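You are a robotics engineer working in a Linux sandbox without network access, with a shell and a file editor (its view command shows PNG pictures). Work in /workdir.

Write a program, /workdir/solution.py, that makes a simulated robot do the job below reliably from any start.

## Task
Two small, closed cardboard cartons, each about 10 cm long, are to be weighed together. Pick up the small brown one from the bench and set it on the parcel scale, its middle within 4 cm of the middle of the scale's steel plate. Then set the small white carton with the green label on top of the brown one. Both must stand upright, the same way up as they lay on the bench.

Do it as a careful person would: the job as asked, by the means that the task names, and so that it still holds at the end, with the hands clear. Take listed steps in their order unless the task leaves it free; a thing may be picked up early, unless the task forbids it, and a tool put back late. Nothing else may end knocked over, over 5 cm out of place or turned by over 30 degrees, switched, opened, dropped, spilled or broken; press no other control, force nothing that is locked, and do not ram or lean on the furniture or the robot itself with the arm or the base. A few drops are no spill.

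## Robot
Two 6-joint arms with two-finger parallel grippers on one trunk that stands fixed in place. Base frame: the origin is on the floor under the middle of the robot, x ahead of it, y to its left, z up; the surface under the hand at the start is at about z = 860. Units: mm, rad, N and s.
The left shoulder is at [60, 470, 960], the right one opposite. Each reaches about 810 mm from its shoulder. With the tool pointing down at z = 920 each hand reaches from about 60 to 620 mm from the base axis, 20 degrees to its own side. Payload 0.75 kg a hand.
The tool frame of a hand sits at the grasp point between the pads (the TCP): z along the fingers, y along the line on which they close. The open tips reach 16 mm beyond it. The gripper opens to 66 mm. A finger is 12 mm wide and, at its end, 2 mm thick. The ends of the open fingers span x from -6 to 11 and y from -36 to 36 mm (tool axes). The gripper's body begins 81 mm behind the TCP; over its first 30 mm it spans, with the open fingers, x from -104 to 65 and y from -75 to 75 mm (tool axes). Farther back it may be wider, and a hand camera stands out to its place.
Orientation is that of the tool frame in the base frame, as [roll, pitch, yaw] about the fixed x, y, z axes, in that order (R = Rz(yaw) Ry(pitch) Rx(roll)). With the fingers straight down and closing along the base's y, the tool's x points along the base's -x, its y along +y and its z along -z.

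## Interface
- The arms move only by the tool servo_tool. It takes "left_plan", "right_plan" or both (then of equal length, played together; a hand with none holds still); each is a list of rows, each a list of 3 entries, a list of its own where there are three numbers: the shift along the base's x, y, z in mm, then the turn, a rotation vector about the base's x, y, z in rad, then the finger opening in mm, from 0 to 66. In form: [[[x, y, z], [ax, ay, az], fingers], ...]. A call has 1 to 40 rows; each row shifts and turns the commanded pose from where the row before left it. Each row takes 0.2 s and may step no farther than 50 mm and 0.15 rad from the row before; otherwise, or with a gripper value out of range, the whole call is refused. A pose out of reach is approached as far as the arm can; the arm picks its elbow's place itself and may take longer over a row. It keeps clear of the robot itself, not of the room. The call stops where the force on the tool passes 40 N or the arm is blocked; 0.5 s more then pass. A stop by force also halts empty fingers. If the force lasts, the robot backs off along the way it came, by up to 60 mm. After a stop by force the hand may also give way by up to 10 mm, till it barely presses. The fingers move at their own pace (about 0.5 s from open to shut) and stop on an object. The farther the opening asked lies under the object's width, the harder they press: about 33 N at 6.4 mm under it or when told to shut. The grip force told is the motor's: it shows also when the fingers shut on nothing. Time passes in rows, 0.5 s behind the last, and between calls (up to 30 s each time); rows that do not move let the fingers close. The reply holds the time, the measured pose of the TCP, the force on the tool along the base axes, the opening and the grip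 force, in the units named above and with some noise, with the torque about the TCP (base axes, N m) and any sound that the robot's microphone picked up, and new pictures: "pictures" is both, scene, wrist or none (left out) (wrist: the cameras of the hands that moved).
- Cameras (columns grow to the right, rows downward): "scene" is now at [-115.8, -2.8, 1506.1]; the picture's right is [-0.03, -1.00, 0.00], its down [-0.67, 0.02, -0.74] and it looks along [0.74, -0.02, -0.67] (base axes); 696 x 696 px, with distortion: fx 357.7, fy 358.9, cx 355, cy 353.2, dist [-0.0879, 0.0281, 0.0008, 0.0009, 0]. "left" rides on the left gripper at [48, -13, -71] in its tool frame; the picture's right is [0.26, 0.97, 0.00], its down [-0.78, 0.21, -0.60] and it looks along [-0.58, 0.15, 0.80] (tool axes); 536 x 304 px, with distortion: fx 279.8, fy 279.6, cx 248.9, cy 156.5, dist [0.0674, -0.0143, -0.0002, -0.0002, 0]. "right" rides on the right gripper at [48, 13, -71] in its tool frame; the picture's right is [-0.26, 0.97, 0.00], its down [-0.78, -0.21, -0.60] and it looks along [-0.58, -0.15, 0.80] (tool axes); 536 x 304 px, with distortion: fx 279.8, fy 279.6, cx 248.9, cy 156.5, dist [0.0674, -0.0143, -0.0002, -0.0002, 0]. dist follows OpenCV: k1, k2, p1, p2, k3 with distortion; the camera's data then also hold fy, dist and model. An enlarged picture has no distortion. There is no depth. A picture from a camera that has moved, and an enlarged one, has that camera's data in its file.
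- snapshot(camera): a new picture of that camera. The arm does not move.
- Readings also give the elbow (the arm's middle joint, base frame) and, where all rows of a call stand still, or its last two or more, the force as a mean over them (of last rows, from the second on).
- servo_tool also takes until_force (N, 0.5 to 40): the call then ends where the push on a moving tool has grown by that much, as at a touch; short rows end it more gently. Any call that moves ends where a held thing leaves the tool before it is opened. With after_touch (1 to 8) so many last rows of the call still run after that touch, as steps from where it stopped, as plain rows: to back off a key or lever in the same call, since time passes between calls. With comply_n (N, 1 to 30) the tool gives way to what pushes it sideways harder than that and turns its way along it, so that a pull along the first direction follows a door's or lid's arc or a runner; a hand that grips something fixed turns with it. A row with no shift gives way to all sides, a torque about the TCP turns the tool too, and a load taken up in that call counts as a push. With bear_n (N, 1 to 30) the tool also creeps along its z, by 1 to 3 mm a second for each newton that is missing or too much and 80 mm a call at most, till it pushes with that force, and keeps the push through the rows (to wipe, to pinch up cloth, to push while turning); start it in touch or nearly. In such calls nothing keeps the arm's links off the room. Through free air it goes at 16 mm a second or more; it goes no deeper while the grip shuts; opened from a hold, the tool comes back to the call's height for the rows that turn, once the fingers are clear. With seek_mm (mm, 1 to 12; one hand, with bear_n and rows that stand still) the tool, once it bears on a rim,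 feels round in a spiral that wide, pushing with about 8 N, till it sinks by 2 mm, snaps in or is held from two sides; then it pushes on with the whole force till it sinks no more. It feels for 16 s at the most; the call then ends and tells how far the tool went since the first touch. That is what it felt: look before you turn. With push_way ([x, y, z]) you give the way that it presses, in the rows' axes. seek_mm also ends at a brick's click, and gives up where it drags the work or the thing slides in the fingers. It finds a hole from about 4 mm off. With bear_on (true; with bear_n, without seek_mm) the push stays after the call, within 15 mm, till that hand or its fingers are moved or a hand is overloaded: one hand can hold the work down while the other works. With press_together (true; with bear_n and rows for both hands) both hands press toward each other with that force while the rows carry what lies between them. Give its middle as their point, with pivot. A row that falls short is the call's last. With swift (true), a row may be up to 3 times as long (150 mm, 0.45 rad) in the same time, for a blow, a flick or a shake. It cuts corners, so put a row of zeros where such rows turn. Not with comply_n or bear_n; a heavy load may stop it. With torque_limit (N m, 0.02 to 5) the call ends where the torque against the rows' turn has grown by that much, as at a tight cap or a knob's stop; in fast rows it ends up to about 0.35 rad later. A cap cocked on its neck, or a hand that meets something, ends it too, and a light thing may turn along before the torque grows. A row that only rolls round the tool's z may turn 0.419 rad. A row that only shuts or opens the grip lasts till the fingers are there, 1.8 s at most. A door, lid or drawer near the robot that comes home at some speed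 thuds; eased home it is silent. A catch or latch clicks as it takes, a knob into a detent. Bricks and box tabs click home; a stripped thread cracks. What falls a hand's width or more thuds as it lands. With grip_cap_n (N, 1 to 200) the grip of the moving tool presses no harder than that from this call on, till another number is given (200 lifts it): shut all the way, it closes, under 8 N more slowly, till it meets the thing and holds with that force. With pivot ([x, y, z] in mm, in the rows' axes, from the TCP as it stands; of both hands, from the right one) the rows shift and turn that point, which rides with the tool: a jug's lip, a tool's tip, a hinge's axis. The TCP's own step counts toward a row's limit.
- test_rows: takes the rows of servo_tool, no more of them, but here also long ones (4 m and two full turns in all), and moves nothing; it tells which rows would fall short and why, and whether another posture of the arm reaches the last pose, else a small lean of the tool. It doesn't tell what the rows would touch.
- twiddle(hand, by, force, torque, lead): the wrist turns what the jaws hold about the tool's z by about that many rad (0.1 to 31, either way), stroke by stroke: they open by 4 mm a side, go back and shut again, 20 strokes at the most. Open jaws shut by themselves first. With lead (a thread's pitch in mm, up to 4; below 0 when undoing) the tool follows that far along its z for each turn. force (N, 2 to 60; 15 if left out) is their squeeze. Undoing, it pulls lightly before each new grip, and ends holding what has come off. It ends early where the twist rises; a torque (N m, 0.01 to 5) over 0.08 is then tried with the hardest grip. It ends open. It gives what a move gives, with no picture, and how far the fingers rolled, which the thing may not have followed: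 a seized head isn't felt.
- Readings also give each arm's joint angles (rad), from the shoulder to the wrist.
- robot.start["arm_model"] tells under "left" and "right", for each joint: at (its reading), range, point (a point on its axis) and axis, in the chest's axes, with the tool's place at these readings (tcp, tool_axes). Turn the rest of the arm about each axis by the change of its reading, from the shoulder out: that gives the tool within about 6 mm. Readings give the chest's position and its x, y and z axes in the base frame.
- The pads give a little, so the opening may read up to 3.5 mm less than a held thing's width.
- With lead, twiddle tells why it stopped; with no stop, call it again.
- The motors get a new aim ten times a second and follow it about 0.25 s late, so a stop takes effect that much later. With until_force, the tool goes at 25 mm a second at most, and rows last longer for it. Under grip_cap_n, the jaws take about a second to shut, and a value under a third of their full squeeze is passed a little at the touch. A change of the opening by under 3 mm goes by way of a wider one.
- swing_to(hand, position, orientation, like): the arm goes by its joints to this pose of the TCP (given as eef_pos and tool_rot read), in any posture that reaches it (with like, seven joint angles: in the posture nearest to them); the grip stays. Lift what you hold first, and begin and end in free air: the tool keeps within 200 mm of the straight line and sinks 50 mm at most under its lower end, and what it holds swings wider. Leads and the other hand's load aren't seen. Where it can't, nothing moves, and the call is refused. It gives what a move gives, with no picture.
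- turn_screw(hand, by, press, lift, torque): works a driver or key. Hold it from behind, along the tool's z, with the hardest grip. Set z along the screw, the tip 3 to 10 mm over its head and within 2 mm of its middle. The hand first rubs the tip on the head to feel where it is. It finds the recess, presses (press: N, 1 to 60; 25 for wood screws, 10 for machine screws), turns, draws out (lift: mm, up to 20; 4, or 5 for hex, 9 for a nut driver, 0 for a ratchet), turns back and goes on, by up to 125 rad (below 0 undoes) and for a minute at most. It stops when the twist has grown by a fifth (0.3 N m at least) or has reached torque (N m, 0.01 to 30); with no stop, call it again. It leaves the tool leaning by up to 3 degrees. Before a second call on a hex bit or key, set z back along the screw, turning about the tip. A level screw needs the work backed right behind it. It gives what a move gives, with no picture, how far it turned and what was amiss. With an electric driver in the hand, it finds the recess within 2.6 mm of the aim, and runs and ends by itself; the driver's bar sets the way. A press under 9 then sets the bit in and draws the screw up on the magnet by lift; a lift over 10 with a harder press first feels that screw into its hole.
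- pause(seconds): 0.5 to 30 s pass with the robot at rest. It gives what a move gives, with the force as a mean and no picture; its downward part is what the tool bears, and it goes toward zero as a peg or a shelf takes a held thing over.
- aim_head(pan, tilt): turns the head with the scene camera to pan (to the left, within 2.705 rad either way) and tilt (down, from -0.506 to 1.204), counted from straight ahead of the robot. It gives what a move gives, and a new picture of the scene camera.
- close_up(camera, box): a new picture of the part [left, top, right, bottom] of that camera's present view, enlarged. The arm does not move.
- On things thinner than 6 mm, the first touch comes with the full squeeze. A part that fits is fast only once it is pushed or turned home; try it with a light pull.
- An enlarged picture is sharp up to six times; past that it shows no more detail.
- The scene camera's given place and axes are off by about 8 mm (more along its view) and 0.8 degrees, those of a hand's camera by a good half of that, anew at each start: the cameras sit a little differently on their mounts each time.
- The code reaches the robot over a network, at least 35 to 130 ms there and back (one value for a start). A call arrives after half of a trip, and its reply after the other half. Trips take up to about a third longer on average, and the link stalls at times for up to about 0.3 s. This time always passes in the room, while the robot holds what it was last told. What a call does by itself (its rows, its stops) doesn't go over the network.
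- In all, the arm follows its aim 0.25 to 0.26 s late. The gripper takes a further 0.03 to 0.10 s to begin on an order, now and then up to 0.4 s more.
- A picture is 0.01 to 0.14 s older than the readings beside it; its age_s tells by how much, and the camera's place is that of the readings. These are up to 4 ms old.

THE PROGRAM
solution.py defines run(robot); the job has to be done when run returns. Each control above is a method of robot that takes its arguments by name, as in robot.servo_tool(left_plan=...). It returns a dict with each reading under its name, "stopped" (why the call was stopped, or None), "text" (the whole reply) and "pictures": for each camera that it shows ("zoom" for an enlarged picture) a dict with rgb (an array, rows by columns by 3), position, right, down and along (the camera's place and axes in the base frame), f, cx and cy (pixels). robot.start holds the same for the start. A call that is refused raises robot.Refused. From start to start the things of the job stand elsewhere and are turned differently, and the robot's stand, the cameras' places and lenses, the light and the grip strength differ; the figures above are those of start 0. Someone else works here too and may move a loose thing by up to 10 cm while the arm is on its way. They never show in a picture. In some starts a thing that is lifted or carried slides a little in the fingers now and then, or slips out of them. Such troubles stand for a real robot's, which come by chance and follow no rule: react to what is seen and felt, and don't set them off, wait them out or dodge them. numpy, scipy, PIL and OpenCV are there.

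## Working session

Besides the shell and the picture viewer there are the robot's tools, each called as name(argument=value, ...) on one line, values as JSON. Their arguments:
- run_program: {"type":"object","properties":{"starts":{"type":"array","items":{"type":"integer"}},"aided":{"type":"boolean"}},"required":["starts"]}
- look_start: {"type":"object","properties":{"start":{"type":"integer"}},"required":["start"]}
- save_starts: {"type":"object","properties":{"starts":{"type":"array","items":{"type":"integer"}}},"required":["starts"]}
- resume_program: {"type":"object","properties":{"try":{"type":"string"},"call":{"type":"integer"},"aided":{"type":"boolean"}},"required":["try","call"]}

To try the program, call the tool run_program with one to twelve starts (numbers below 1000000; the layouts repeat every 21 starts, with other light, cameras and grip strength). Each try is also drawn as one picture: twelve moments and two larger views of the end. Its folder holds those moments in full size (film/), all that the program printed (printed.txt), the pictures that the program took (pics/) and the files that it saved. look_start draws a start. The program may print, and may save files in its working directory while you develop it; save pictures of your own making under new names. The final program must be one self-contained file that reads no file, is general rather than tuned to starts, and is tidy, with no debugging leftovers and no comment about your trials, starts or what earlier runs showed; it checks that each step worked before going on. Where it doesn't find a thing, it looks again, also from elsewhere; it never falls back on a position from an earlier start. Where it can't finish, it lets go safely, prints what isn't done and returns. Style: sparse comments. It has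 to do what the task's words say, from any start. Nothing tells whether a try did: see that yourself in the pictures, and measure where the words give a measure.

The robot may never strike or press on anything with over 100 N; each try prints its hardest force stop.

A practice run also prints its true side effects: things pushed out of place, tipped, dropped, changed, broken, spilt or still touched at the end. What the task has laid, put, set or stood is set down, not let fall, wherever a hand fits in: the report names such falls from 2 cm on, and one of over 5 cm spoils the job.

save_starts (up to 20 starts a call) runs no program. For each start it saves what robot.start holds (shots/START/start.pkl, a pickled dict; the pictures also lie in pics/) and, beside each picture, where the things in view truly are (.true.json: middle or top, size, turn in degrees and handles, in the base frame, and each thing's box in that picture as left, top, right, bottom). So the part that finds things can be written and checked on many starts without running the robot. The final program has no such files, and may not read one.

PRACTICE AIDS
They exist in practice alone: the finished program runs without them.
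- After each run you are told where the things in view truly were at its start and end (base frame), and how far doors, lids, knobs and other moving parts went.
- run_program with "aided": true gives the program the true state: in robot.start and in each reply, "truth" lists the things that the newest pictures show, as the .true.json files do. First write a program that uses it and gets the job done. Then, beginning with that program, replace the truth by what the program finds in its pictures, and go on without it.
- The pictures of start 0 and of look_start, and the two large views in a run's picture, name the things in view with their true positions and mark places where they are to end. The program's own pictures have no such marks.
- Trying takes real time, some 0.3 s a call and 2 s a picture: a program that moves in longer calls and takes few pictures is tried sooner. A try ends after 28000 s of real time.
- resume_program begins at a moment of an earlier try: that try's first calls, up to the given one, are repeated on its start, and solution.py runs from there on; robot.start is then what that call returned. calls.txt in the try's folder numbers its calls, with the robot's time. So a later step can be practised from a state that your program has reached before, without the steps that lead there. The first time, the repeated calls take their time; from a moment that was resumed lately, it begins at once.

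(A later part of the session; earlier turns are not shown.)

```bash
cd /workdir && cat src/09_main.py; echo ------; cat /tmp/outline.py; echo -----; cat work/t7.py work/t6.py work/t5.py work/cm.py work/show.py work/ev.py
```

```text
class Scene:
    """Where the head camera last saw the plate and the two lids."""

    ON_BENCH, ON_PLATE, ON_BROWN = BENCH_Z + LID, PLATE_Z + LID, PLATE_Z + LID + CARTON[2]

    def __init__(self, robot):
        self.head = Head(robot)
        self.seen = {}
        self.expected = {}

    def __getitem__(self, thing):
        return self.seen[thing].T

    def note(self, thing, T, z, range_sd):
        old, new = self.seen.get(thing), Sighting(self.head, T, z, range_sd)
        if old not in self.head.sightings or abs(old.T - new.T)[:3].dot([50, 50, 0, 1]).max() > 6:
            self.head.sightings.append(new)
            self.seen[thing] = new
            self.head.calibrate()
        self.expected[thing] = self[thing]

    def feel(self, sighting, T):
        sighting.felt = T[:2, 3]
        self.head.calibrate()

    def find_plate(self):
        head, best = self.head, (None, np.zeros(4))
        if "plate" in self.expected:
            view = head.zoom(self.expected["plate"][:3, 3], 270)
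            best = fit_plate(view, self.expected["plate"])
        if best[1].mean() < 0.7:
            guesses = [T for _, T in plate_candidates(head.view(), (480, -80), 330, np.arange(30) * np.pi / 30)[:4]]
            view = head.zoom(guesses[0][:3, 3], 270)
            best = max((fit_plate(view, T) for T in guesses), key=lambda item: item[1].mean())
        trace(self, "plate", T=best[0], found=best[1])  #DEV
        if best[1].mean() < 0.55:
            return False
        self.note("plate", face_panel(view, best[0]), PLATE_Z, 4)
        return True

    def resting_places(self, carton, T):
        """Level poses on the line of sight to T at which the lid could be, each with its distance from T."""
        places = []
        for z in (self.ON_BENCH, self.ON_PLATE, self.ON_BROWN):
            place, miss = Sighting(self.head, T, z, 1).place(self.head.fix)
            beside = scale_block(self["plate"]).distance(place[:3, 3], 2)
            if beside > 0 if z == self.ON_BENCH else beside < 0 and (z == self.ON_PLATE or carton is WHITE):
                places.append((abs(miss), place))
        return [place for _, place in sorted(places, key=lambda item: item[0])]

    def guesses(self, carton):
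        if carton in self.expected:
            yield self.expected[carton], 50
        for y in (180, -180):
            centre = np.array([470, y, self.ON_BENCH + 20])
            planes = [level(*centre, yaw) for yaw in np.arange(36) * np.pi / 18]
            for score, T in carton.candidates(self.head.zoom(centre, 330), planes, 330, 3, 4):
                trace(self, "guess", score=score, T=T)  #DEV
                if score > 0.5:
                    yield from ((place, 20) for place in self.resting_places(carton, T))

    def find_lid(self, carton, guesses):
        for guess, reach in guesses:
            T, match = carton.search_near(self.head.zoom(guess[:3, 3], 60 + reach), guess, reach)
            trace(self, "lid", name=carton.name, T=T, match=match)  #DEV
            places = self.resting_places(carton, T) if match > 0.8 and lean_of(T) < 0.35 else []
            if places:
                self.note(carton, T, places[0][2, 3], 10)
                return True
        return False

    @property
    def stacked(self):
        return self.seen[WHITE].z > self.ON_PLATE + 20

    def survey(self):
        for pan in (None, None, 0.3, -0.3, 0.0):
            if pan is None:
                self.head.snapshot()
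            else:
                self.head.aim(pan, 0.8)
            missing = ("the scale" if not self.find_plate() else
                       "the white carton upright" if not self.find_lid(WHITE, self.guesses(WHITE)) else
                       "the brown carton upright" if not (self.stacked or self.find_lid(BROWN, self.guesses(BROWN))) else
                       None)
            if not missing:
                return
        raise Failure(f"I can't find {missing}")


class Job:
    def __init__(self, robot):
        self.arms = [Arm(robot, name) for name in SIDE]
        self.scene = Scene(robot)
        self.shunned = []

    def run(self):
        scene = self.scene
        for arm in self.arms:
            arm.park(None)
        scene.survey()
        for _ in range(16):
            if scene.stacked and norm((inv(scene[BROWN]) @ scene[WHITE])[:2, 3] / [22, 16]) < 1:
                return
            on_scale = scene.seen[BROWN].z > PLATE_Z and norm((scene[BROWN] - scene["plate"])[:2, 3]) < 27
            self.move(WHITE if on_scale or scene.stacked else BROWN)
        raise Failure("too many attempts")

    def room(self, carton):
        """The bench as it is without this carton."""
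        scene = self.scene
        blocks = [scale_block(scene["plate"]), Block(scene[WHITE if carton is BROWN else BROWN], CARTON)]
        ignored = [Block(scene[carton], CARTON).corners()] + [hand_points(arm.home) for arm in self.arms]
        return Room(scene.head.view(), blocks, ignored)

    def move(self, carton):
        """One pick and place that brings the carton to its goal or nearer to it, and a new survey."""
        scene, room = self.scene, self.room(carton)
        lid, sighting = scene[carton], scene.seen[carton]
        yaws = np.arange(24) * np.pi / 12
        if carton is BROWN:
            base, rise, dislike, headroom = "plate", LID, 0 * yaws, (30, 75)
        else:
            base, rise, dislike, headroom = BROWN, CARTON[2], 4 * np.sqrt(abs(np.sin(yaws))), (30,)
        goals = [scene[base] @ level(0, 0, rise, yaw) for yaw in yaws]
        move = plan(self.arms, room, lid, goals, dislike, headroom, self.shunned)
        if move is None:
            raise Failure(f"the {carton.name} carton or its goal is out of reach")
        arm, flip = move.arm, inv(lid) @ move.pick
        place = inv(scene[base]) @ move.place @ flip
        print(f"The {arm.name} arm takes the {carton.name} carton to {'its goal' if move.final else 'a free spot'}.")
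        trace(arm, "move", move=move._replace(arm=None), lid=lid)  #DEV
        seen = self.look_at(arm, carton, lid, flip, move.grasp, room)
        held = None
        if seen is not None and norm((seen - lid)[:2, 3]) < 28:
            scene.feel(sighting, seen)
            room = self.room(carton)
            held = self.pick(arm, carton, seen, flip, refit(arm, room, seen @ flip, move.grasp))
        else:
            print(f"The {carton.name} carton isn't where it was expected.")
        if held is not None:
            lid = scene.expected[carton] = self.put(arm, carton, held, [scene[base] @ place, seen], room)
        arm.park(room.including(Block(lid, CARTON)))
        scene.survey()
        if scene.seen[carton] is sighting:
            if seen is not None and sighting.felt is None:
                scene.feel(sighting, seen)
            else:
                self.shunned.append((arm, move.pick @ grasp_pose(*move.grasp)))

    def look_at(self, arm, carton, lid, flip, grasp, room):
        """Brings the hand's camera over the lid. Returns the lid's pose as seen from there, or None."""
        tool = shifted(lid @ flip @ grasp_pose(*grasp), 85 * UP)
        forward = (lid @ flip)[:3, 0]
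        eye = (tool @ arm.camera.nominal - lid)[:3, 3]
        back = np.clip(eye[2] * np.tan(min(grasp[0] + 0.45, 1.2)) + eye @ forward, -40, 80)
        if arm.travel(shifted(tool, -back * forward), room.including(Block(lid, CARTON))):
            return arm.sight(carton, lid, 60)
        return None

    def pick(self, arm, carton, lid, flip, grasp):
        """Grasps the carton, steered by the hand's camera. Returns its pose in the tool, or None."""
        offset = flip @ grasp_pose(*grasp)
        way = way_out(offset)
        tips = hand_points(offset)[:4, 2].min()
        for clearance in (30, 18) + (8,) * 6:
            above = shifted(offset, way * (clearance - tips) / way[2])
            if not arm.settle(lid @ above, (4, 1, 4), 3 if clearance == 8 else 1):
                return self.let_go(arm, 30)
            lid = arm.sight(carton, lid, 30)
            if lid is None:
                return self.let_go(arm, 30)
            miss = (inv(lid @ above) @ arm.tool)[:3, 3]
            trace(arm, "miss", miss=miss, clearance=clearance)  #DEV
            if clearance == 8 and abs(miss[1]) < 1.2 and norm(miss) < 6:
                break
        if not arm.press_on(lid @ offset, 8):
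            print(f"The fingers don't get round the {carton.name} carton.")
            return self.let_go(arm, 70)
        arm.grip(0)
        if not arm.holding:
            print(f"The fingers missed the {carton.name} carton.")
            return self.let_go(arm, 70)
        held = inv(arm.tool) @ lid
        held[1, 3] = 0
        return arm.inspect(carton, held)

    def carry(self, arm, carton, held, place, room):
        """Carries the carton to above the place in stages. Returns whether it got there, and its pose in the tool."""
        for _ in range(12):
            load = apply(held, Block(np.eye(4), CARTON).corners())
            way = arm.route(arm.target, shifted(place @ inv(held), CLEARANCE * UP), room, load)
            arrived = arm.follow(way, 24, 0.1, longest=5)
            if not arm.holding:
                break
            held = arm.inspect(carton, held)
            if arrived:
                return True, held
        return False, held

    def put(self, arm, carton, held, places, room):
        """Sets the held carton down on the first of the places that it gets to. Returns where it should now be."""
        arm.settle(shifted(arm.target, CLEARANCE * UP), 8, 2)
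        for place in places:
            if not arm.holding:
                break
            arrived, held = self.carry(arm, carton, held, place, room)
            if arrived:
                arm.settle(shifted(place @ inv(held), 16 * UP), 2.5, 3)
                break
        if arm.holding:
            arm.press_on(shifted(arm.target, (BENCH_Z + LID - 35 - (arm.target @ held)[2, 3]) * UP), 4)
            arm.relax()
        else:
            print(f"The {carton.name} carton slipped out.")
        lid = arm.tool @ held
        self.let_go(arm, 60)
        return level(lid[0, 3], lid[1, 3], room.height(lid[None, :3, 3], 0)[0] + LID, yaw_of(lid))

    def let_go(self, arm, distance):
        """Opens the hand and draws it back."""
        if arm.opening != OPEN:
            arm.grip(OPEN)
        start = arm.target
        for out in np.r_[5:40:9, distance]:
            arm.glide(shifted(start, min(out, distance) * way_out(start)))


def way_out(tool):
    way = UP - tool[:3, 2]
    return way / norm(way)


def refit(arm, room, lid, grasp):
    """The best grasp near the planned one, now that the hand has seen the carton."""
    near = [(grasp[0] + tilt, shift, depth, lean) for tilt, shift, depth, lean in
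            product(np.radians(np.arange(-6, 9, 2)), range(-28, 29, 4), (GRASP_DEPTH, 15, 12), (0, -0.12, 0.12))]
    cost = costs(arm, room, lid, np.array([grasp_pose(*g) for g in near]), ())
    cost += [grasp_cost(*g) + ((g[0] - grasp[0]) / 0.04) ** 2 + ((g[1] - grasp[1]) / 6) ** 2 for g in near]
    return near[cost.argmin()] if np.isfinite(cost.min()) else grasp


def run(robot):
    try:
        Job(robot).run()
        print("Done: the white carton stands on the brown one, on the scale.")
    except Failure as failure:
        print(f"Not done: {failure}.")
------


def box_edges(count):
    """Points on the twelve edges of a carton, the direction of their edge, and the normals of its two faces."""
    axes = np.eye(3)
    rows = [(s * axes[k] + a * axes[k - 1] + b * axes[k - 2], axes[k], a * axes[k - 1], b * axes[k - 2])
            for k in range(3) for a, b in product((-1, 1), (-1, 1)) for s in np.linspace(-0.75, 0.75, count)]
    points, runs, first, second = np.array(rows).transpose(1, 0, 2)
    return apply(CENTRE, points * CARTON / 2), runs, first, second


class Outline:
    """Finds a carton by its edges, however it lies; this can't tell opposite faces apart."""

    COARSE, FINE = box_edges(3), box_edges(10)

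    def __init__(self, view, point):
        self.view = view
        self.scale = view.f[0] / norm(point - view.T[:3, 3])
        self.log = np.log(view.rgb + 25)

    def project(self, poses, edges):
        """The edges' points in the picture, one millimetre across them, and whether they can be seen."""
        points, runs, *normals = edges
        uv = self.view.pixels(placed(poses, points))
        run = self.view.pixels(placed(poses, points + runs)) - uv
        ray = (inv(poses) @ self.view.T)[..., None, :3, 3] - points
        facing = np.maximum(*[(ray * normal).sum(-1) for normal in normals]) > 0.05 * norm(ray, axis=-1)
        seen = cv2.remap(1 - self.view.hidden, uv.astype(np.float32), None, cv2.INTER_NEAREST) > 0
        return uv, run[..., ::-1] * [-1, 1] * self.scale / (norm(run, axis=-1, keepdims=True) + 1e-9), facing & seen

    @staticmethod
    def step(image, uv, across):
        a, b = [cv2.remap(image, (uv + d).astype(np.float32), None, cv2.INTER_LINEAR, borderMode=cv2.BORDER_REPLICATE)
                for d in (across, -across)]
        return norm(a - b, axis=-1)

    def scores(self, poses, width):
        image, scores = cv2.GaussianBlur(self.log, (0, 0), 0.6 * width * self.scale), []
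        for first in range(0, len(poses), 8000):
            uv, across, seen = self.project(poses[first:first + 8000], self.COARSE)
            scores.append((np.tanh(self.step(image, uv, width * across) / 0.12) * seen).sum(1) / (seen.sum(1) + 2))
        return np.concatenate(scores)

    def fit(self, T, lean_sd):
        """Draws the edges onto those in the picture. Returns the pose and the share of them that was found."""
        image, off = cv2.GaussianBlur(self.log, (0, 0), 0.4 * self.scale), np.zeros(6)
        prior = 1 / np.array([20, 20, 20, lean_sd, lean_sd, 0.3]) ** 2

        def moved(e):
            return pose((T @ CENTRE)[:3, 3] + e[:3], turn(e[3:]) @ T[:3, :3]) @ inv(CENTRE)

        for span in (8, 6, 4, 3, 2.5, 2.5):
            uv, across, seen = self.project(np.array([moved(off + d) for d in np.eye(7, 6, -1) * 1e-3]), self.FINE)
            J = ((uv[1:] - uv[0]) * across[0]).sum(-1).T / self.scale ** 2 / 1e-3
            s = np.arange(-span, span + 0.1, 0.25)
            step = self.step(image, uv[0, :, None] + s[:, None] * across[0, :, None], across[0, :, None])
            share = (step - 0.6 * step.max(1, keepdims=True)).clip(0) * (abs(s - s[step.argmax(1), None]) < 2) + 1e-9
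            miss, found = share @ s / share.sum(1), seen[0] & (step.max(1) > 0.06)
            weight = found / (1 + (2 * miss / span) ** 2) ** 2 / 4
            off += np.linalg.solve(J.T @ (J * weight[:, None]) + np.diag(prior), J.T @ (weight * miss) - prior * off)
        return moved(off), (found & (abs(miss) < 1.7)).sum() / max(seen[0].sum(), 30)

    def search(self, poses, lean_sd):
        """The best fit that starts from one of the poses."""
        best = poses[np.argsort(-self.scores(poses, 3))[:25]]
        return max((self.fit(T, lean_sd) for T in best), key=lambda item: item[1])
-----
import sys; sys.path.insert(0,'work')
from show import *
CENTRE=pose((0,0,-23.5)); placed=hand_points
exec(open('/tmp/outline.py').read())
R=[]
for run in ('012_start4','012_start7','012_start8','011_start1','011_start2','011_start5','011_start17'):
    for e in load('runs/'+run):
        if e['tag']=='lid' and e['match']>.9:
            c=BROWN if e['name']=='brown' else WHITE
            v=View(pic(e)); v.T=e['fix']@v.T; T=e['T']
            o=Outline(v,T[:3,3]); U,sh=o.fit(T,.03); D=inv(T)@U
            S=pose((0,-30.5,-23-18.9),turn([np.pi/2,0,0]))
            s='%s %s share %.2f d%s r%s'%(run[4:],c.name,sh,f(D[:3,3]),f(np.degrees(rotvec(D)),0))
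            s+=' sc %s'%f(o.scores(np.array([T,T@inv(S)]),2),2)
            eye=(inv(T@S)@v.T)[:3,3]
            if eye[2]/norm(eye)>.35:
                V,m=c.fit(v,T@S,.02); D=inv(T@S)@V; s+=' side m%.2f %s at z0: %s'%(m,f(D[:3,3]),f((D[:3,3]-eye*D[2,3]/eye[2])[:2]))
            R.append(s)
print('\n'.join(sorted(set(R))[::2]))
import sys; sys.path.insert(0,'work')
from show import *
from multiprocessing import Pool
cv2.setNumThreads(1)
def cands(c,view,planes,reach,cell,ridge):
    model = c.features(cv2.resize(c.lid, None, fx=1 / cell, fy=1 / cell, interpolation=cv2.INTER_AREA))
    h, w = model.shape[:2]; n = int(reach / cell)
    xs, ys = [(np.arange(size + 2 * n) - n - (size - 1) / 2) * cell for size in (w, h)]
    found = {r:[] for r in ridge}
    for T in planes:
        image, seen = view.flatten(T, xs, ys)
        s0 = masked_correlation(c.features(image), seen, model)
        for r in ridge:
            k=int(r[1]/cell); score=s0-r[0]*np.maximum(np.roll(s0,k,1),np.roll(s0,-k,1)).clip(0)
            for _ in range(4):
                i, j = np.unravel_index(score.argmax(), score.shape)
                found[r].append((float(score[i, j]), T @ pose(((j - n) * cell, (i - n) * cell, 0))))
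                cv2.circle(score, (int(j), int(i)), int(25 / cell), -1, -1)
    out={}
    for r in ridge:
        keep=[]
        for s,T in sorted(found[r],key=lambda i:-i[0]):
            if all(abs(T-U)[:3].dot([40,0,0,1]).max()>25 for _,U in keep): keep.append((s,T))
        out[r]=keep[:30]
    return out
R=[(0,60),(.5,60),(.8,60),(.5,90),(.8,90)]
def one(s):
    d=pickle.load(open('shots/%d/start.pkl'%s,'rb')); p=d['pictures']['scene']
    tj=json.load(open(glob.glob('shots/%d/pics/*scene*.true.json'%s)[0])); tj=tj if isinstance(tj,list) else tj.get('things',tj)
    C=[x for x in tj if x['name']=='spares carton']; v=View(p); res=[]
    for c,t in zip((BROWN,WHITE),C):
        planes=[level(470,180,926,y) for y in np.arange(36)*np.pi/18]; G=tpose(t)
        o=cands(c,v,planes,330,3,R); row=[]
        for r in R:
            k=[i for i,(sc,T) in enumerate(o[r]) if norm((T-G)[:2,3])<70 and abs(wrap(yaw_of(T)-yaw_of(G)))<.25]
            row.append((k[0],o[r][k[0]][0]) if k else (99,0))
        res.append(row)
    return res
if __name__=='__main__':
    with Pool(8) as P: A=P.map(one,range(40))
    for c in(0,1):
        for k,r in enumerate(R):
            x=np.array([a[c][k] for a in A if len(a)==2]); print(c,r,x[:,0].astype(int).tolist(),np.sort(x[:,1])[:5])
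import sys,time; sys.path.insert(0,'work')
from cm import *
class FR: pass
def truth(i):
    th=json.load(open(f'shots/{i}/pics/000_scene.true.json'))['things']
    C=[tpose(x) for x in th if x['name']=='spares carton']; P=[x for x in th if 'top' in x][0]
    B=[x for x in th if x['name']=='parcel scale' and 'centre' in x][0]
    T=level(*P['top'],np.radians(P['yaw']))
    if (np.array(B['centre'])-P['top'])@T[:3,1]<0: T=T@HALF_TURN
    return C,T
if __name__=='__main__':
  D=dict(load('runs/004_start0')); v=View(D['park']['pictures']['scene'])
  C0,P0=truth(0)
  for i in range(21):
    r=FR(); r.start=pickle.load(open(f'shots/{i}/start.pkl','rb'))
    C,P=truth(i)
    if len(C)<2: print(i,'hidden'); continue
    arms=[Arm(r,n) for n in SIDE]
    lids=list(C); k=0; out=''
    for step in range(8):
        room=Room(v,[scale_block(P),Block(lids[1-k],CARTON)],[Block(c,CARTON).corners() for c in C0]+[scale_block(P0).corners()]+[hand_points(toolpose(D['park'],h)) for h in SIDE])
        goals=[P@level(0,0,LID,y) for y in np.arange(24)*np.pi/12] if k==0 else [lids[0]@level(0,0,45,y) for y in np.arange(24)*np.pi/12]
        t0=time.time(); m=plan(arms,room,lids[k],goals,k*4*abs(np.sin(np.arange(24)*np.pi/12))**.5,(30,75) if k==0 else (30,),[]); dt=time.time()-t0
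        if m is None: out+=' NONE'; break
        out+=' | %s%s c%.1f t%d s%d d%d l%.1f (%d,%d,%d) %.1fs'%('bw'[k],m.arm.name[0].upper(),m.cost,round(np.degrees(m.grasp[0])),m.grasp[1],m.grasp[2],m.grasp[3],m.place[0,3],m.place[1,3],np.degrees(yaw_of(m.place)),dt)
        lids[k]=m.place
        if m.final: k+=1
        if k==2: break
    print(i,out)
import pickle,cv2,numpy as np,glob,json
from scipy.spatial.transform import Rotation as Rot
np.set_printoptions(precision=2,suppress=True,linewidth=160)
def proj(p,P):
    R=np.array([p['right'],p['down'],p['along']]); q=(np.array(P)-p['position'])@R.T
    x=q[...,0]/q[...,2]; y=q[...,1]/q[...,2]; k=p.get('dist',np.zeros(5)); r=x*x+y*y; d=1+k[0]*r+k[1]*r*r
    return x*d*p['f']+p['cx'], y*d*p.get('fy',p['f'])+p['cy']
def Rz(a): return Rot.from_euler('z',a).as_matrix()
def load(d): return pickle.load(open(d+'/log.pkl','rb'))
from build import source
exec(compile(source(),'sol','exec'))
def toolpose(r,h): return pose(r[h+'_eef_pos'],Rotation.from_euler('xyz',r[h+'_tool_rot']).as_matrix())
def tpose(t): return level(t['centre'][0],t['centre'][1],t['centre'][2]+23,np.radians(t['yaw']))
import sys; sys.path.insert(0,'work')
from cm import *
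def pic(e):
    p=dict(e['pic']); p['rgb']=cv2.imdecode(p['png'],1); return p
def cartons(e): return [x for x in (e['truth'] or []) if x['name']=='spares carton']
def near(e,T):
    C=[tpose(x) for x in cartons(e)]
    return min(C,key=lambda c:norm(c[:3,3]-T[:3,3])) if C else None
def f(v,n=1): return '['+' '.join('%.*f'%(n,x) for x in v)+']'
def show(d,tags=None,lo=0,hi=1e9):
  for e in load(d):
    t=e['tag']
    if (tags and t not in tags) or not lo<=e['call']<=hi or t=='scene': continue
    s='%d %s '%(e['call'],t)
    if t in('play','grip'):
        s+='%s z%s lag%s s%s F%s g%.1f %s'%(e['arm'][0],f(e['reading'][:3,3]),f(e['aim'][:3,3]-e['reading'][:3,3]),''.join('-o+'[int(k*2)] for k in e['sense'])+f(e['sag'][:3]*1e3,0)+f(e['stiff'][:,1:3].T.ravel(),1),f(e['force'],0),e['gap'],e['stopped'] or '')
    elif t=='sight':
        G=near(e,e['T']); s+='m%.2f d%s rot%s skew%s'%(e['match'],f(e['T'][:3,3]-e['expected'][:3,3]),f(np.degrees(rotvec(e['T']@inv(e['expected'])))),f(np.degrees(rotvec(e['skew']))))
        if G is not None: s+=' true%s'%f(G[:3,3],0)
    elif t=='inspect':
        D=inv(e['expected'])@e['T']; s+='m%.2f d%s rot%s y%.1f'%(e['match'],f(D[:3,3]),f(np.degrees(rotvec(D))),e['T'][1,3])
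        s+=' '+str([(x['centre'],x['yaw'],x['tilt']) for x in cartons(e)])
    elif t=='miss': s+='%s c%d'%(f(e['miss']),e['clearance'])
    elif t=='lid':
        G=near(e,e['T']); s+='%s m%.2f %s'%(e['name'],e['match'],f(e['T'][:3,3],0))
        if G is not None: s+=' err%s %.1f lean%.0f'%(f(e['T'][:3,3]-G[:3,3],0),np.degrees(wrap(yaw_of(e['T'])-yaw_of(G))),np.degrees(lean_of(e['T'])))
    elif t=='guess': s+='%.2f %s'%(e['score'],f(e['T'][:3,3],0))
    elif t=='plate': s+='%s %s'%(f(e['T'][:3,3],0),f(e['found'],2))
    elif t=='move':
        m=e['move']; G=near(e,e['lid']); s+='%s c%.1f t%.0f s%d d%d l%.1f from%s to%s %.0f'%(e['arm'],m['cost'],np.degrees(m['grasp'][0]),*m['grasp'][1:],f(e['lid'][:3,3],0),f(m['place'][:3,3],0),np.degrees(yaw_of(m['place'])))
    else: s+=str({k:v for k,v in e.items() if k in('note',)})
    print(s)
if __name__=='__main__':
    a=sys.argv; show(a[1],a[2].split(',') if len(a)>2 and a[2]!='-' else None,*map(int,a[3:]))
import sys; sys.path.insert(0,'work')
from show import *
def events(d):
    L=load(d); s=''; 
    last=None
    for e in L:
        if e['tag']=='scene':
            C=[(x['centre'],x['yaw'],x['tilt']) for x in cartons(e)]; P=[x['top'] for x in e['truth'] if 'top' in x and x['name']=='parcel scale'] if e['truth'] else []
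            t=' '.join('(%d,%d,%d %d%s)'%(*c,y,' T%d'%k if k else '') for c,y,k in C)+(' P%d,%d'%tuple(P[0][:2]) if P else '')
            if t!=last and e['call']>3: s+='\n  %d %s'%(e['call'],t)
            last=t
        if e['tag']=='move': s+=' >%s t%.0f'%(e['arm'][0].upper(),np.degrees(e['move']['grasp'][0]))
        if e['tag']=='inspect':
            D=inv(e['expected'])@e['T']; s+=' i(%.2f %.0fmm %.0fd)'%(e['match'],norm(D[:3,3]),np.degrees(norm(rotvec(D))))
        if e.get('stopped') and e['tag']=='play': s+=' STOP[%s %s]'%('slip' if 'left the' in e['stopped'] else 'force',f(e['reading'][:3,3],0))
    print(d,s)
if __name__=='__main__':
    for d in sys.argv[1:]: events(d)
```

```bash
cd /workdir && ls runs && python work/ev.py runs/012_start9 runs/012_start4 runs/012_start7 && cat runs/012_start9/printed.txt && ls runs/012_start9 runs/012_start9/film && python work/show.py runs/012_start4 | head -120
```

```text
003_start0
004_start0
004_start1
004_start2
004_start3
005_start0
006_start0
007_start1
007_start17
007_start2
007_start3
007_start5
007_start6
008_start1
008_start17
008_start5
009_start3
010_start3
011_start1
011_start17
011_start2
011_start5
011_start6
012_start10
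012_start4
012_start7
012_start8
012_start9
runs/012_start9  >L t0 i(0.90 2mm 1d) i(0.93 27mm 1d) STOP[slip [313 135 926]]
  39 (316,135,882 -104) (611,305,882 -21) P561,-76 >R t35 i(0.70 0mm 0d) STOP[slip [391 101 984]]
  75 (356,126,882 -132) (611,305,882 -21) P561,-76 >R t40 >L t20 i(0.98 1mm 1d) i(0.98 0mm 0d)
  137 (321,117,882 -120) (611,305,882 -21) P561,-76 >R t35 i(0.70 0mm 0d) STOP[slip [387 87 983]]
  168 (345,128,890 -143 T90) (611,305,882 -21) P561,-76
runs/012_start4  >L t0 i(0.96 1mm 1d) i(0.97 0mm 0d) i(0.97 0mm 0d)
  45 (310,60,882 76) (434,115,882 115) P440,-188 >R t20 i(0.92 2mm 1d) i(0.88 0mm 1d) i(0.88 0mm 1d) i(0.89 1mm 0d) i(0.93 0mm 0d) i(0.96 0mm 0d)
  91 (452,-189,938 -62) (434,115,882 115) P440,-188 >L t0 i(0.94 1mm 1d) i(0.96 0mm 0d)
  129 (452,-189,938 -62) (321,55,882 89) P440,-188 >R t20 i(0.93 1mm 1d) i(0.89 1mm 0d) i(0.89 1mm 0d) i(0.90 0mm 0d)
  172 (452,-189,938 -62) (459,-193,983 118) P440,-188
runs/012_start7  >L t0
  20 (387,30,882 158) (529,177,882 153) P457,-196 >L t5 i(0.98 2mm 0d) i(0.91 1mm 1d) i(0.85 1mm 0d)
  64 (321,33,882 -149) (529,177,882 153) P457,-196 >R t15 i(0.92 2mm 1d) i(0.93 1mm 0d) i(0.95 0mm 0d) i(0.96 1mm 0d) i(0.98 1mm 0d)
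  109 (463,-198,938 112) (529,177,882 153) P457,-196 >L t5 i(0.98 1mm 1d) i(0.99 0mm 0d) i(0.98 0mm 0d)
  150 (463,-198,938 112) (321,58,882 89) P457,-196 >R t20 i(0.94 1mm 1d) i(0.90 0mm 0d) i(0.88 1mm 0d) i(0.90 1mm 0d)
  193 (463,-198,938 112) (467,-203,983 111) P457,-196
The left arm takes the brown carton to a free spot.
The left arm stopped in row 1 (left hand): the held thing left the tool; the commanded pose is now the measured one
The right arm takes the brown carton to its goal.
The right arm stopped in row 11 (right hand): the held thing left the tool; the commanded pose is now the measured one
The brown carton slipped out.
The right arm takes the brown carton to its goal.
The fingers don't get round the brown carton.
The left arm takes the brown carton to a free spot.
The right arm takes the brown carton to its goal.
The right arm stopped in row 9 (right hand): the held thing left the tool; the commanded pose is now the measured one
The brown carton slipped out.
Not done: I can't find the brown carton upright.
cpu 186 calls 258
runs/012_start9:
calls.txt
film
film.png
log.pkl
pics
printed.txt
solution.py

runs/012_start9/film:
00_0s.png
01_16s.png
02_46s.png
03_70s.png
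04_94s.png
05_113s.png
06_146s.png
07_174s.png
08_218s.png
09_263s.png
10_320s.png
11_382s.png
2 play l z[227.8 519.9 1084.0] lag[2.2 0.1 -4.0] s+-++++[0 0 0][1.0 1.0 1.0 1.0] F[10 2 6] g66.0 
3 play r z[228.9 -519.9 1087.5] lag[1.1 -0.1 -7.5] s--+++-[0 0 0][1.0 1.0 1.0 1.0] F[10 -1 6] g66.0 
5 plate [464 -188 917] [1.00 1.00 0.46 0.75]
6 guess 0.84 [436 119 926]
7 lid white m0.99 [441 119 921] err[7 4 16] 0.2 lean2
8 guess 0.88 [309 217 926]
9 lid brown m0.99 [319 223 914] err[7 -1 9] -0.4 lean1
9 move left c5.0 t0 s0 d19 l0.0 from[323 221 906] to[320 60 906] -105
10 play l z[306.8 233.6 966.6] lag[1.9 -0.6 5.4] s-+-+--[-11 10 5][1.0 1.0 1.0 1.1] F[-8 9 -2] g66.0 
11 grip l z[306.7 232.9 966.6] lag[2.0 0.1 5.4] s-+-+--[-8 6 -7][1.0 1.0 1.0 1.1] F[-9 10 -4] g66.0 
11 sight m0.99 d[-16.6 0.6 0.5] rot[-3.5 2.1 3.5] skew[0.0 0.0 0.0] true[312 224 905]
12 play l z[307.2 224.1 952.6] lag[0.4 1.4 -0.7] s+++---[-8 6 -7][1.0 1.0 1.0 1.1] F[0 -2 7] g66.0 
13 grip l z[307.1 224.1 952.2] lag[0.5 1.4 -0.3] s+++---[-3 4 -4][1.0 1.0 1.0 1.1] F[1 -1 7] g66.0 
13 sight m0.99 d[0.8 -0.1 1.3] rot[0.0 0.2 0.2] skew[3.5 -2.1 -3.5] true[312 224 905]
13 miss [0.3 -1.9 1.1] c30
14 play l z[307.5 224.5 941.5] lag[1.1 0.9 -0.2] s+++--+[-3 4 -4][1.0 1.0 1.0 1.1] F[2 -2 7] g66.0 
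15 grip l z[307.6 224.9 939.9] lag[1.0 0.5 1.4] s+++--+[0 9 -8][1.0 0.9 1.0 1.2] F[-2 1 3] g66.0 
15 sight m0.99 d[0.5 0.3 0.3] rot[0.0 0.1 0.1] skew[3.5 -2.3 -3.7] true[312 224 905]
15 miss [0.7 -1.6 1.7] c18
16 play l z[308.5 225.5 931.5] lag[0.6 0.1 0.1] s+++--+[0 9 -8][1.0 0.9 1.0 1.2] F[-0 -1 6] g66.0 
17 grip l z[308.3 225.9 930.7] lag[0.8 -0.3 0.9] s+++--+[2 10 -9][1.0 1.0 1.0 1.1] F[1 -2 6] g66.0 
17 sight m0.99 d[-0.1 -0.4 -0.2] rot[0.3 -0.3 0.1] skew[3.5 -2.4 -3.8] true[312 224 905]
17 miss [1.0 0.2 0.7] c8
18 play l z[308.7 225.6 923.7] lag[0.4 -0.0 0.7] s-+++--[2 10 -9][1.0 1.0 1.0 1.1] F[1 -2 6] g66.0 
19 play l z[308.8 226.0 917.1] lag[0.2 -0.5 0.1] s-+++--[-1 10 -10][1.0 1.0 1.0 1.1] F[3 -1 6] g66.0 
20 play l z[308.6 226.2 909.1] lag[0.4 -0.8 0.9] s-+++--[-2 12 -10][1.0 1.0 1.0 1.1] F[1 -1 6] g66.0 
21 play l z[309.3 225.4 902.8] lag[-0.3 -0.1 -0.0] s-++---[-4 11 -11][1.0 1.0 1.0 1.1] F[3 -1 7] g66.0 
22 play l z[308.2 225.7 895.9] lag[0.7 -0.5 -0.3] s-++---[-5 8 -8][1.0 1.0 1.0 1.1] F[2 -1 6] g66.0 
23 play l z[308.4 225.3 887.9] lag[0.5 -0.2 0.5] s-++--+[-4 12 -12][1.0 1.0 1.0 1.1] F[3 -1 6] g66.0 
24 grip l z[308.5 225.4 887.6] lag[0.4 -0.3 0.8] s-++--+[-3 15 -16][1.0 1.0 1.0 1.1] F[0 1 7] g59.4 
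25 grip l z[308.5 225.4 887.6] lag[0.4 -0.3 0.8] s-++--+[-3 15 -16][1.0 1.0 1.0 1.1] F[0 2 8] g59.4 
25 inspect m0.96 d[-0.2 0.1 0.7] rot[-0.5 -0.2 0.5] y-0.1 [([311.0, 223.0, 882.0], 140.0, 0), ([434.0, 115.0, 882.0], 115.0, 0)]
26 play l z[308.5 225.0 916.0] lag[0.4 0.1 4.4] s+--++-[-3 15 -16][1.0 1.0 1.0 1.1] F[0 -0 -13] g59.4 
27 play l z[315.5 160.9 949.9] lag[1.3 0.5 4.0] s-+-+-+[-3 9 -11][1.1 1.0 1.2 1.1] F[-7 7 -2] g59.4 
28 grip l z[316.0 160.4 949.9] lag[0.8 1.0 4.0] s-+-+-+[-4 10 -14][1.1 0.7 1.2 1.1] F[-6 6 -1] g59.4 
28 inspect m0.97 d[0.0 0.0 0.1] rot[-0.1 -0.1 0.1] y-0.1 [([319.0, 158.0, 945.0], 114.0, 0), ([434.0, 115.0, 882.0], 115.0, 0)]
29 play l z[307.6 65.0 910.8] lag[1.3 -0.8 6.6] s-+--++[-4 10 -14][1.1 0.7 1.2 1.1] F[-10 17 -5] g59.4 
30 grip l z[307.6 64.8 910.9] lag[1.3 -0.6 6.5] s-+--++[-5 -4 -6][1.1 0.6 1.3 1.1] F[-10 17 -5] g59.4 
30 inspect m0.97 d[-0.0 -0.0 -0.1] rot[0.2 -0.1 0.1] y-0.1 [([309.0, 61.0, 905.0], 76.0, 0), ([434.0, 115.0, 882.0], 115.0, 0)]
31 play l z[308.5 64.8 899.6] lag[0.4 -0.6 1.9] s-+++-+[-5 -4 -6][1.1 0.6 1.3 1.1] F[3 -4 4] g59.4 
32 play l z[309.0 64.4 897.2] lag[-0.1 -0.2 0.4] s-+++--[-7 -4 -7][1.1 0.6 1.3 1.0] F[2 -2 4] g59.4 
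33 play l z[308.7 64.6 891.7] lag[0.2 -0.4 2.0] s-+++--[-8 -3 -5][1.1 0.6 1.3 1.0] F[3 -3 3] g59.4 
34 play l z[309.0 64.9 889.0] lag[-0.1 -0.7 0.7] s-+++--[-9 -1 -6][1.1 0.6 1.3 1.0] F[6 -8 12] g59.4 
35 play l z[309.0 64.9 889.0] lag[-0.1 -0.7 -3.2] s-++--+[-9 -10 -14][1.1 0.6 1.3 1.0] F[2 1 6] g59.4 
36 play l z[309.2 64.5 889.0] lag[-0.3 -0.3 -7.1] s-++--+[-8 -10 -12][1.1 0.6 1.3 1.0] F[2 -1 14] g59.4 
37 play l z[309.4 63.9 889.5] lag[-0.2 0.6 -0.5] soooooo[-7 -19 -12][1.1 0.6 1.3 1.0] F[-2 5 -8] g59.4 
38 grip l z[310.2 63.1 890.5] lag[-1.0 1.4 -1.5] soooooo[-5 -12 -7][1.1 0.6 1.3 1.0] F[-1 1 -7] g66.0 
39 play l z[309.4 63.6 898.5] lag[-0.2 0.9 -4.5] so--o+-[-5 -12 -7][1.1 0.6 1.3 1.0] F[2 -2 -7] g66.0 
40 play l z[309.5 63.7 905.1] lag[-0.3 0.9 -2.1] so--++-[-5 -11 -6][1.0 0.6 1.1 1.0] F[0 0 -9] g66.0 
41 play l z[309.9 65.0 913.7] lag[-0.7 -0.4 -1.7] so--++-[-5 -10 -7][1.0 0.6 1.1 1.0] F[0 0 -8] g66.0 
42 play l z[310.2 64.5 922.2] lag[-0.9 0.1 -1.2] s---++-[-6 -8 -13][0.9 0.6 1.1 1.0] F[1 0 -10] g66.0 
43 play l z[309.5 64.5 949.1] lag[-0.2 0.2 -0.1] s----+-[-5 -6 -9][1.0 0.6 1.1 1.0] F[-0 0 -8] g66.0 
44 play l z[228.1 522.2 1087.1] lag[1.9 -2.2 -7.1] s+-+++-[-6 -9 -7][0.9 0.6 1.1 1.0] F[11 1 5] g66.0 
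46 plate [454 -193 917] [1.00 1.00 0.12 0.96]
47 lid white m0.99 [429 114 914] err[-5 -1 9] 0.6 lean2
48 lid brown m0.99 [305 59 913] err[-5 -1 8] -0.1 lean0
48 move right c0.9 t20 s0 d19 l0.0 from[310 59 906] to[451 -192 962] -63
49 play r z[291.1 10.3 963.1] lag[7.1 0.3 8.9] s++-+--[19 -3 22][1.0 1.0 1.0 1.1] F[-7 -15 -2] g66.0 
50 grip r z[291.0 10.6 963.2] lag[7.2 0.0 8.8] s++-+--[12 -6 4][1.0 1.0 1.0 1.1] F[-7 -14 -2] g66.0 
50 sight m0.99 d[4.5 -4.0 -5.7] rot[-1.7 -0.1 -4.0] skew[0.0 0.0 0.0] true[310 60 905]
51 play r z[307.2 46.9 947.1] lag[1.5 0.2 2.5] s++--++[12 -6 4][1.0 1.0 1.0 1.1] F[-10 -20 -3] g66.0 
52 grip r z[307.0 47.4 946.8] lag[1.7 -0.3 2.8] s++--++[11 -6 -8][1.0 1.0 0.9 1.1] F[-10 -19 -4] g66.0 
52 sight m0.99 d[0.1 -0.3 0.6] rot[-0.0 -0.2 -0.2] skew[1.7 0.1 4.0] true[310 60 905]
52 miss [1.1 1.7 3.2] c30
53 play r z[308.3 49.8 939.1] lag[0.9 -0.9 -0.9] s+++--+[11 -6 -8][1.0 1.0 0.9 1.1] F[1 2 4] g66.0 
54 grip r z[308.3 49.9 938.8] lag[0.9 -1.0 -0.6] s+++--+[10 -4 1][1.0 0.9 0.9 1.1] F[1 1 6] g66.0 
54 sight m0.99 d[0.0 0.5 0.1] rot[0.1 -0.2 0.0] skew[1.7 0.3 4.2] true[310 60 905]
54 miss [-0.5 0.9 -0.4] c18
55 play r z[308.9 50.6 927.8] lag[0.6 0.4 0.4] s+++---[10 -4 1][1.0 0.9 0.9 1.1] F[3 5 6] g66.0 
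56 grip r z[308.9 50.8 927.0] lag[0.6 0.2 1.2] s+++---[11 -1 -5][1.0 0.8 0.9 1.1] F[1 3 6] g66.0 
56 sight m0.98 d[-0.1 0.3 -0.1] rot[0.3 -0.0 0.1] skew[1.6 0.5 4.2] true[310 60 905]
56 miss [0.9 0.4 0.8] c8
57 play r z[309.6 52.2 919.0] lag[0.2 0.2 1.7] s++++--[11 -1 -5][1.0 0.8 0.9 1.1] F[3 2 6] g66.0 
58 play r z[309.6 54.4 912.2] lag[0.5 -0.7 1.0] s++++--[9 -3 -3][1.0 0.8 0.9 1.1] F[2 5 6] g66.0 
59 play r z[309.6 55.2 907.3] lag[0.8 -0.2 -1.7] s++++--[9 -6 -1][1.0 0.8 0.9 1.1] F[2 4 6] g66.0 
60 play r z[310.3 55.6 897.5] lag[0.4 0.7 0.6] s+++--+[10 -5 0][1.0 0.8 0.9 1.1] F[2 4 6] g66.0 
61 play r z[311.1 57.6 890.3] lag[-0.1 0.0 0.3] s++---+[10 -3 -4][1.0 0.8 0.9 1.1] F[-8 -17 0] g66.0 
62 play r z[311.8 59.3 884.4] lag[-0.5 -0.4 -1.3] s++-+--[10 -3 -5][1.0 0.8 0.9 1.1] F[-6 -13 1] g66.0 
63 grip r z[311.7 60.5 884.6] lag[-0.4 -1.6 -1.5] s++-+--[10 -2 -4][1.0 0.8 0.9 1.1] F[-2 -8 2] g59.7 
64 grip r z[311.7 60.6 884.6] lag[-0.4 -1.7 -1.5] s++-+--[10 -2 -4][1.0 0.8 0.9 1.1] F[-2 -7 2] g59.7 
64 inspect m0.92 d[1.6 -0.2 0.2] rot[0.5 -0.1 0.3] y-0.2 [([311.0, 60.0, 883.0], 76.0, 0), ([434.0, 115.0, 882.0], 115.0, 0)]
65 play r z[310.2 58.9 907.1] lag[1.1 0.0 8.0] s+--+++[10 -2 -4][1.0 0.8 0.9 1.1] F[-0 -1 -11] g59.7 
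66 play r z[362.0 28.8 972.7] lag[1.6 -1.4 3.9] s--+-++[10 -7 -0][1.1 0.8 1.2 1.1] F[14 25 -1] g59.7 
67 grip r z[362.1 28.5 972.9] lag[1.5 -1.1 3.7] s--+-++[4 2 -5][1.2 0.8 1.2 1.1] F[14 25 -0] g59.7 
67 inspect m0.88 d[0.2 0.1 -0.1] rot[-0.1 -0.1 -0.5] y-0.1 [([360.0, 28.0, 970.0], 52.0, 1), ([434.0, 115.0, 882.0], 115.0, 0)]
68 play r z[414.3 -26.0 972.6] lag[-0.7 0.7 4.0] s--+-++[4 2 -5][1.2 0.8 1.2 1.1] F[12 19 -1] g59.7 
69 grip r z[414.3 -26.2 972.8] lag[-0.7 0.9 3.8] s--+-++[4 -4 -4][1.2 0.8 1.2 0.8] F[13 18 -3] g59.7 
69 inspect m0.88 d[-0.2 -0.1 0.1] rot[0.1 0.2 0.7] y-0.2 [([412.0, -27.0, 968.0], 23.0, 2), ([434.0, 115.0, 882.0], 115.0, 0)]
70 play r z[444.5 -84.9 977.1] lag[0.3 -0.3 -0.6] s--+-++[4 -4 -4][1.2 0.8 1.2 0.8] F[16 22 -1] g59.7 
71 grip r z[444.5 -85.1 977.2] lag[0.3 -0.1 -0.7] s--+-++[0 5 -16][1.2 0.8 1.2 0.7] F[16 20 -2] g59.7 
71 inspect m0.89 d[-0.9 0.0 0.3] rot[0.1 0.2 -0.1] y-0.2 [([442.0, -86.0, 971.0], -6.0, 1), ([434.0, 115.0, 882.0], 115.0, 0)]
72 play r z[455.7 -146.7 976.1] lag[1.0 1.6 0.2] s--+-++[0 5 -16][1.2 0.8 1.2 0.7] F[7 10 -5] g59.7 
73 grip r z[455.8 -146.8 976.3] lag[0.9 1.7 -0.0] s--+-++[-2 3 -11][1.2 0.8 1.2 0.6] F[7 9 -4] g59.7 
73 inspect m0.93 d[0.4 -0.1 -0.1] rot[-0.2 -0.2 0.1] y-0.2 [([453.0, -148.0, 969.0], -35.0, 3), ([434.0, 115.0, 882.0], 115.0, 0)]
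74 play r z[452.4 -192.5 977.2] lag[-0.1 -0.5 -1.1] s--++++[-2 3 -11][1.2 0.8 1.2 0.6] F[18 17 -1] g59.7 
75 grip r z[452.2 -192.6 977.2] lag[0.1 -0.4 -1.1] s--++++[-6 -1 -3][1.2 0.8 1.2 0.6] F[17 16 -1] g59.7 
75 inspect m0.96 d[0.2 0.0 -0.1] rot[0.1 -0.1 -0.2] y-0.2 [([449.0, -193.0, 970.0], -62.0, 3), ([434.0, 115.0, 882.0], 115.0, 0)]
76 play r z[452.5 -192.7 958.5] lag[-0.3 -0.1 1.8] s-+++-+[-6 -1 -3][1.2 0.8 1.2 0.6] F[3 3 3] g59.7 
77 play r z[452.5 -192.7 956.6] lag[-0.3 -0.1 -0.3] s--++-+[-8 2 -3][1.2 0.6 1.2 0.6] F[12 12 0] g59.7 
78 play r z[452.0 -193.4 952.3] lag[0.2 0.6 0.1] s--++-+[-8 -6 1][1.2 0.6 1.2 0.6] F[17 18 -1] g59.7 
79 play r z[451.9 -193.2 948.7] lag[0.3 0.4 -0.3] s-+++-+[-7 -4 0][1.2 0.6 1.2 0.6] F[3 5 7] g59.7 
80 play r z[453.1 -192.8 946.9] lag[-0.9 -0.0 -2.5] s-++--+[-6 -6 -5][1.2 0.6 1.2 0.6] F[9 10 13] g59.7 
81 play r z[454.0 -191.9 946.4] lag[-1.8 -0.9 -5.9] s-+++-+[-5 -14 -14][1.2 0.6 1.2 0.6] F[10 11 11] g59.4 
82 play r z[454.8 -191.5 946.4] lag[-2.6 -1.3 -9.9] s-+++-+[-5 -13 -20][1.2 0.6 1.2 0.6] F[3 4 7] g59.4 
83 play r z[455.4 -189.5 947.8] lag[-0.6 -2.0 -1.4] soooooo[-5 -8 -16][1.2 0.6 1.2 0.6] F[-7 -8 -9] g59.4 
84 grip r z[455.7 -189.1 948.2] lag[-0.9 -2.4 -1.8] soooooo[-7 -6 -6][1.2 0.6 1.2 0.6] F[2 3 -4] g66.0 
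85 play r z[454.7 -189.9 956.3] lag[-0.3 -0.8 -5.0] so---+o[-7 -6 -6][1.2 0.6 1.2 0.6] F[-1 -2 -9] g66.0 
86 play r z[453.3 -189.8 962.3] lag[0.3 0.4 -2.1] s++--+-[-7 -5 -5][1.1 0.6 1.2 0.6] F[-15 -15 -4] g66.0 
87 play r z[452.9 -187.5 970.9] lag[-0.1 -0.5 -1.8] s++--+-[-5 -3 -8][1.1 0.8 1.1 0.6] F[-15 -16 -5] g66.0 
88 play r z[452.2 -186.2 978.3] lag[-0.1 -0.5 -0.4] s++--+-[-5 -3 -7][1.1 0.8 1.1 0.6] F[-8 -8 -3] g66.0 
89 play r z[449.6 -182.0 1005.4] lag[0.1 -0.4 0.1] s++--+-[-5 -1 -6][1.1 0.8 0.9 0.6] F[-15 -16 -7] g66.0 
90 play r z[231.0 -519.8 1088.7] lag[-1.0 -0.2 -8.7] s--+++-[-6 -2 -5][1.1 0.8 0.9 0.6] F[9 -2 6] g66.0 
92 plate [448 -192 918] [1.00 0.92 0.54 0.42]
93 lid white m0.99 [430 113 913] err[-4 -2 8] 0.6 lean2
94 lid brown m0.99 [441 -188 980] err[-11 1 19] 0.3 lean1
94 move left c4.6 t0 s0 d19 l0.0 from[436 115 906] to[320 60 906] -90
95 play l z[423.3 128.0 963.7] lag[5.4 3.3 8.3] s-+--++[-16 6 7][1.0 0.6 1.1 1.1] F[-17 15 -6] g66.0 
96 grip l z[423.4 127.9 963.8] lag[5.3 3.4 8.2] s-+--++[-6 -3 -8][1.0 0.7 1.1 1.1] F[-16 14 -5] g66.0 
96 sight m0.98 d[-5.3 2.9 4.2] rot[2.2 0.0 -1.5] skew[3.1 -2.1 -3.9] true[434 115 905]
97 play l z[431.0 115.3 956.6] lag[0.5 0.7 0.0] s-+-++-[-6 -3 -8][1.0 0.7 1.1 1.1] F[-16 16 -6] g66.0 Exception ignored on flushing sys.stdout:
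BrokenPipeError: [Errno 32] Broken pipe
```

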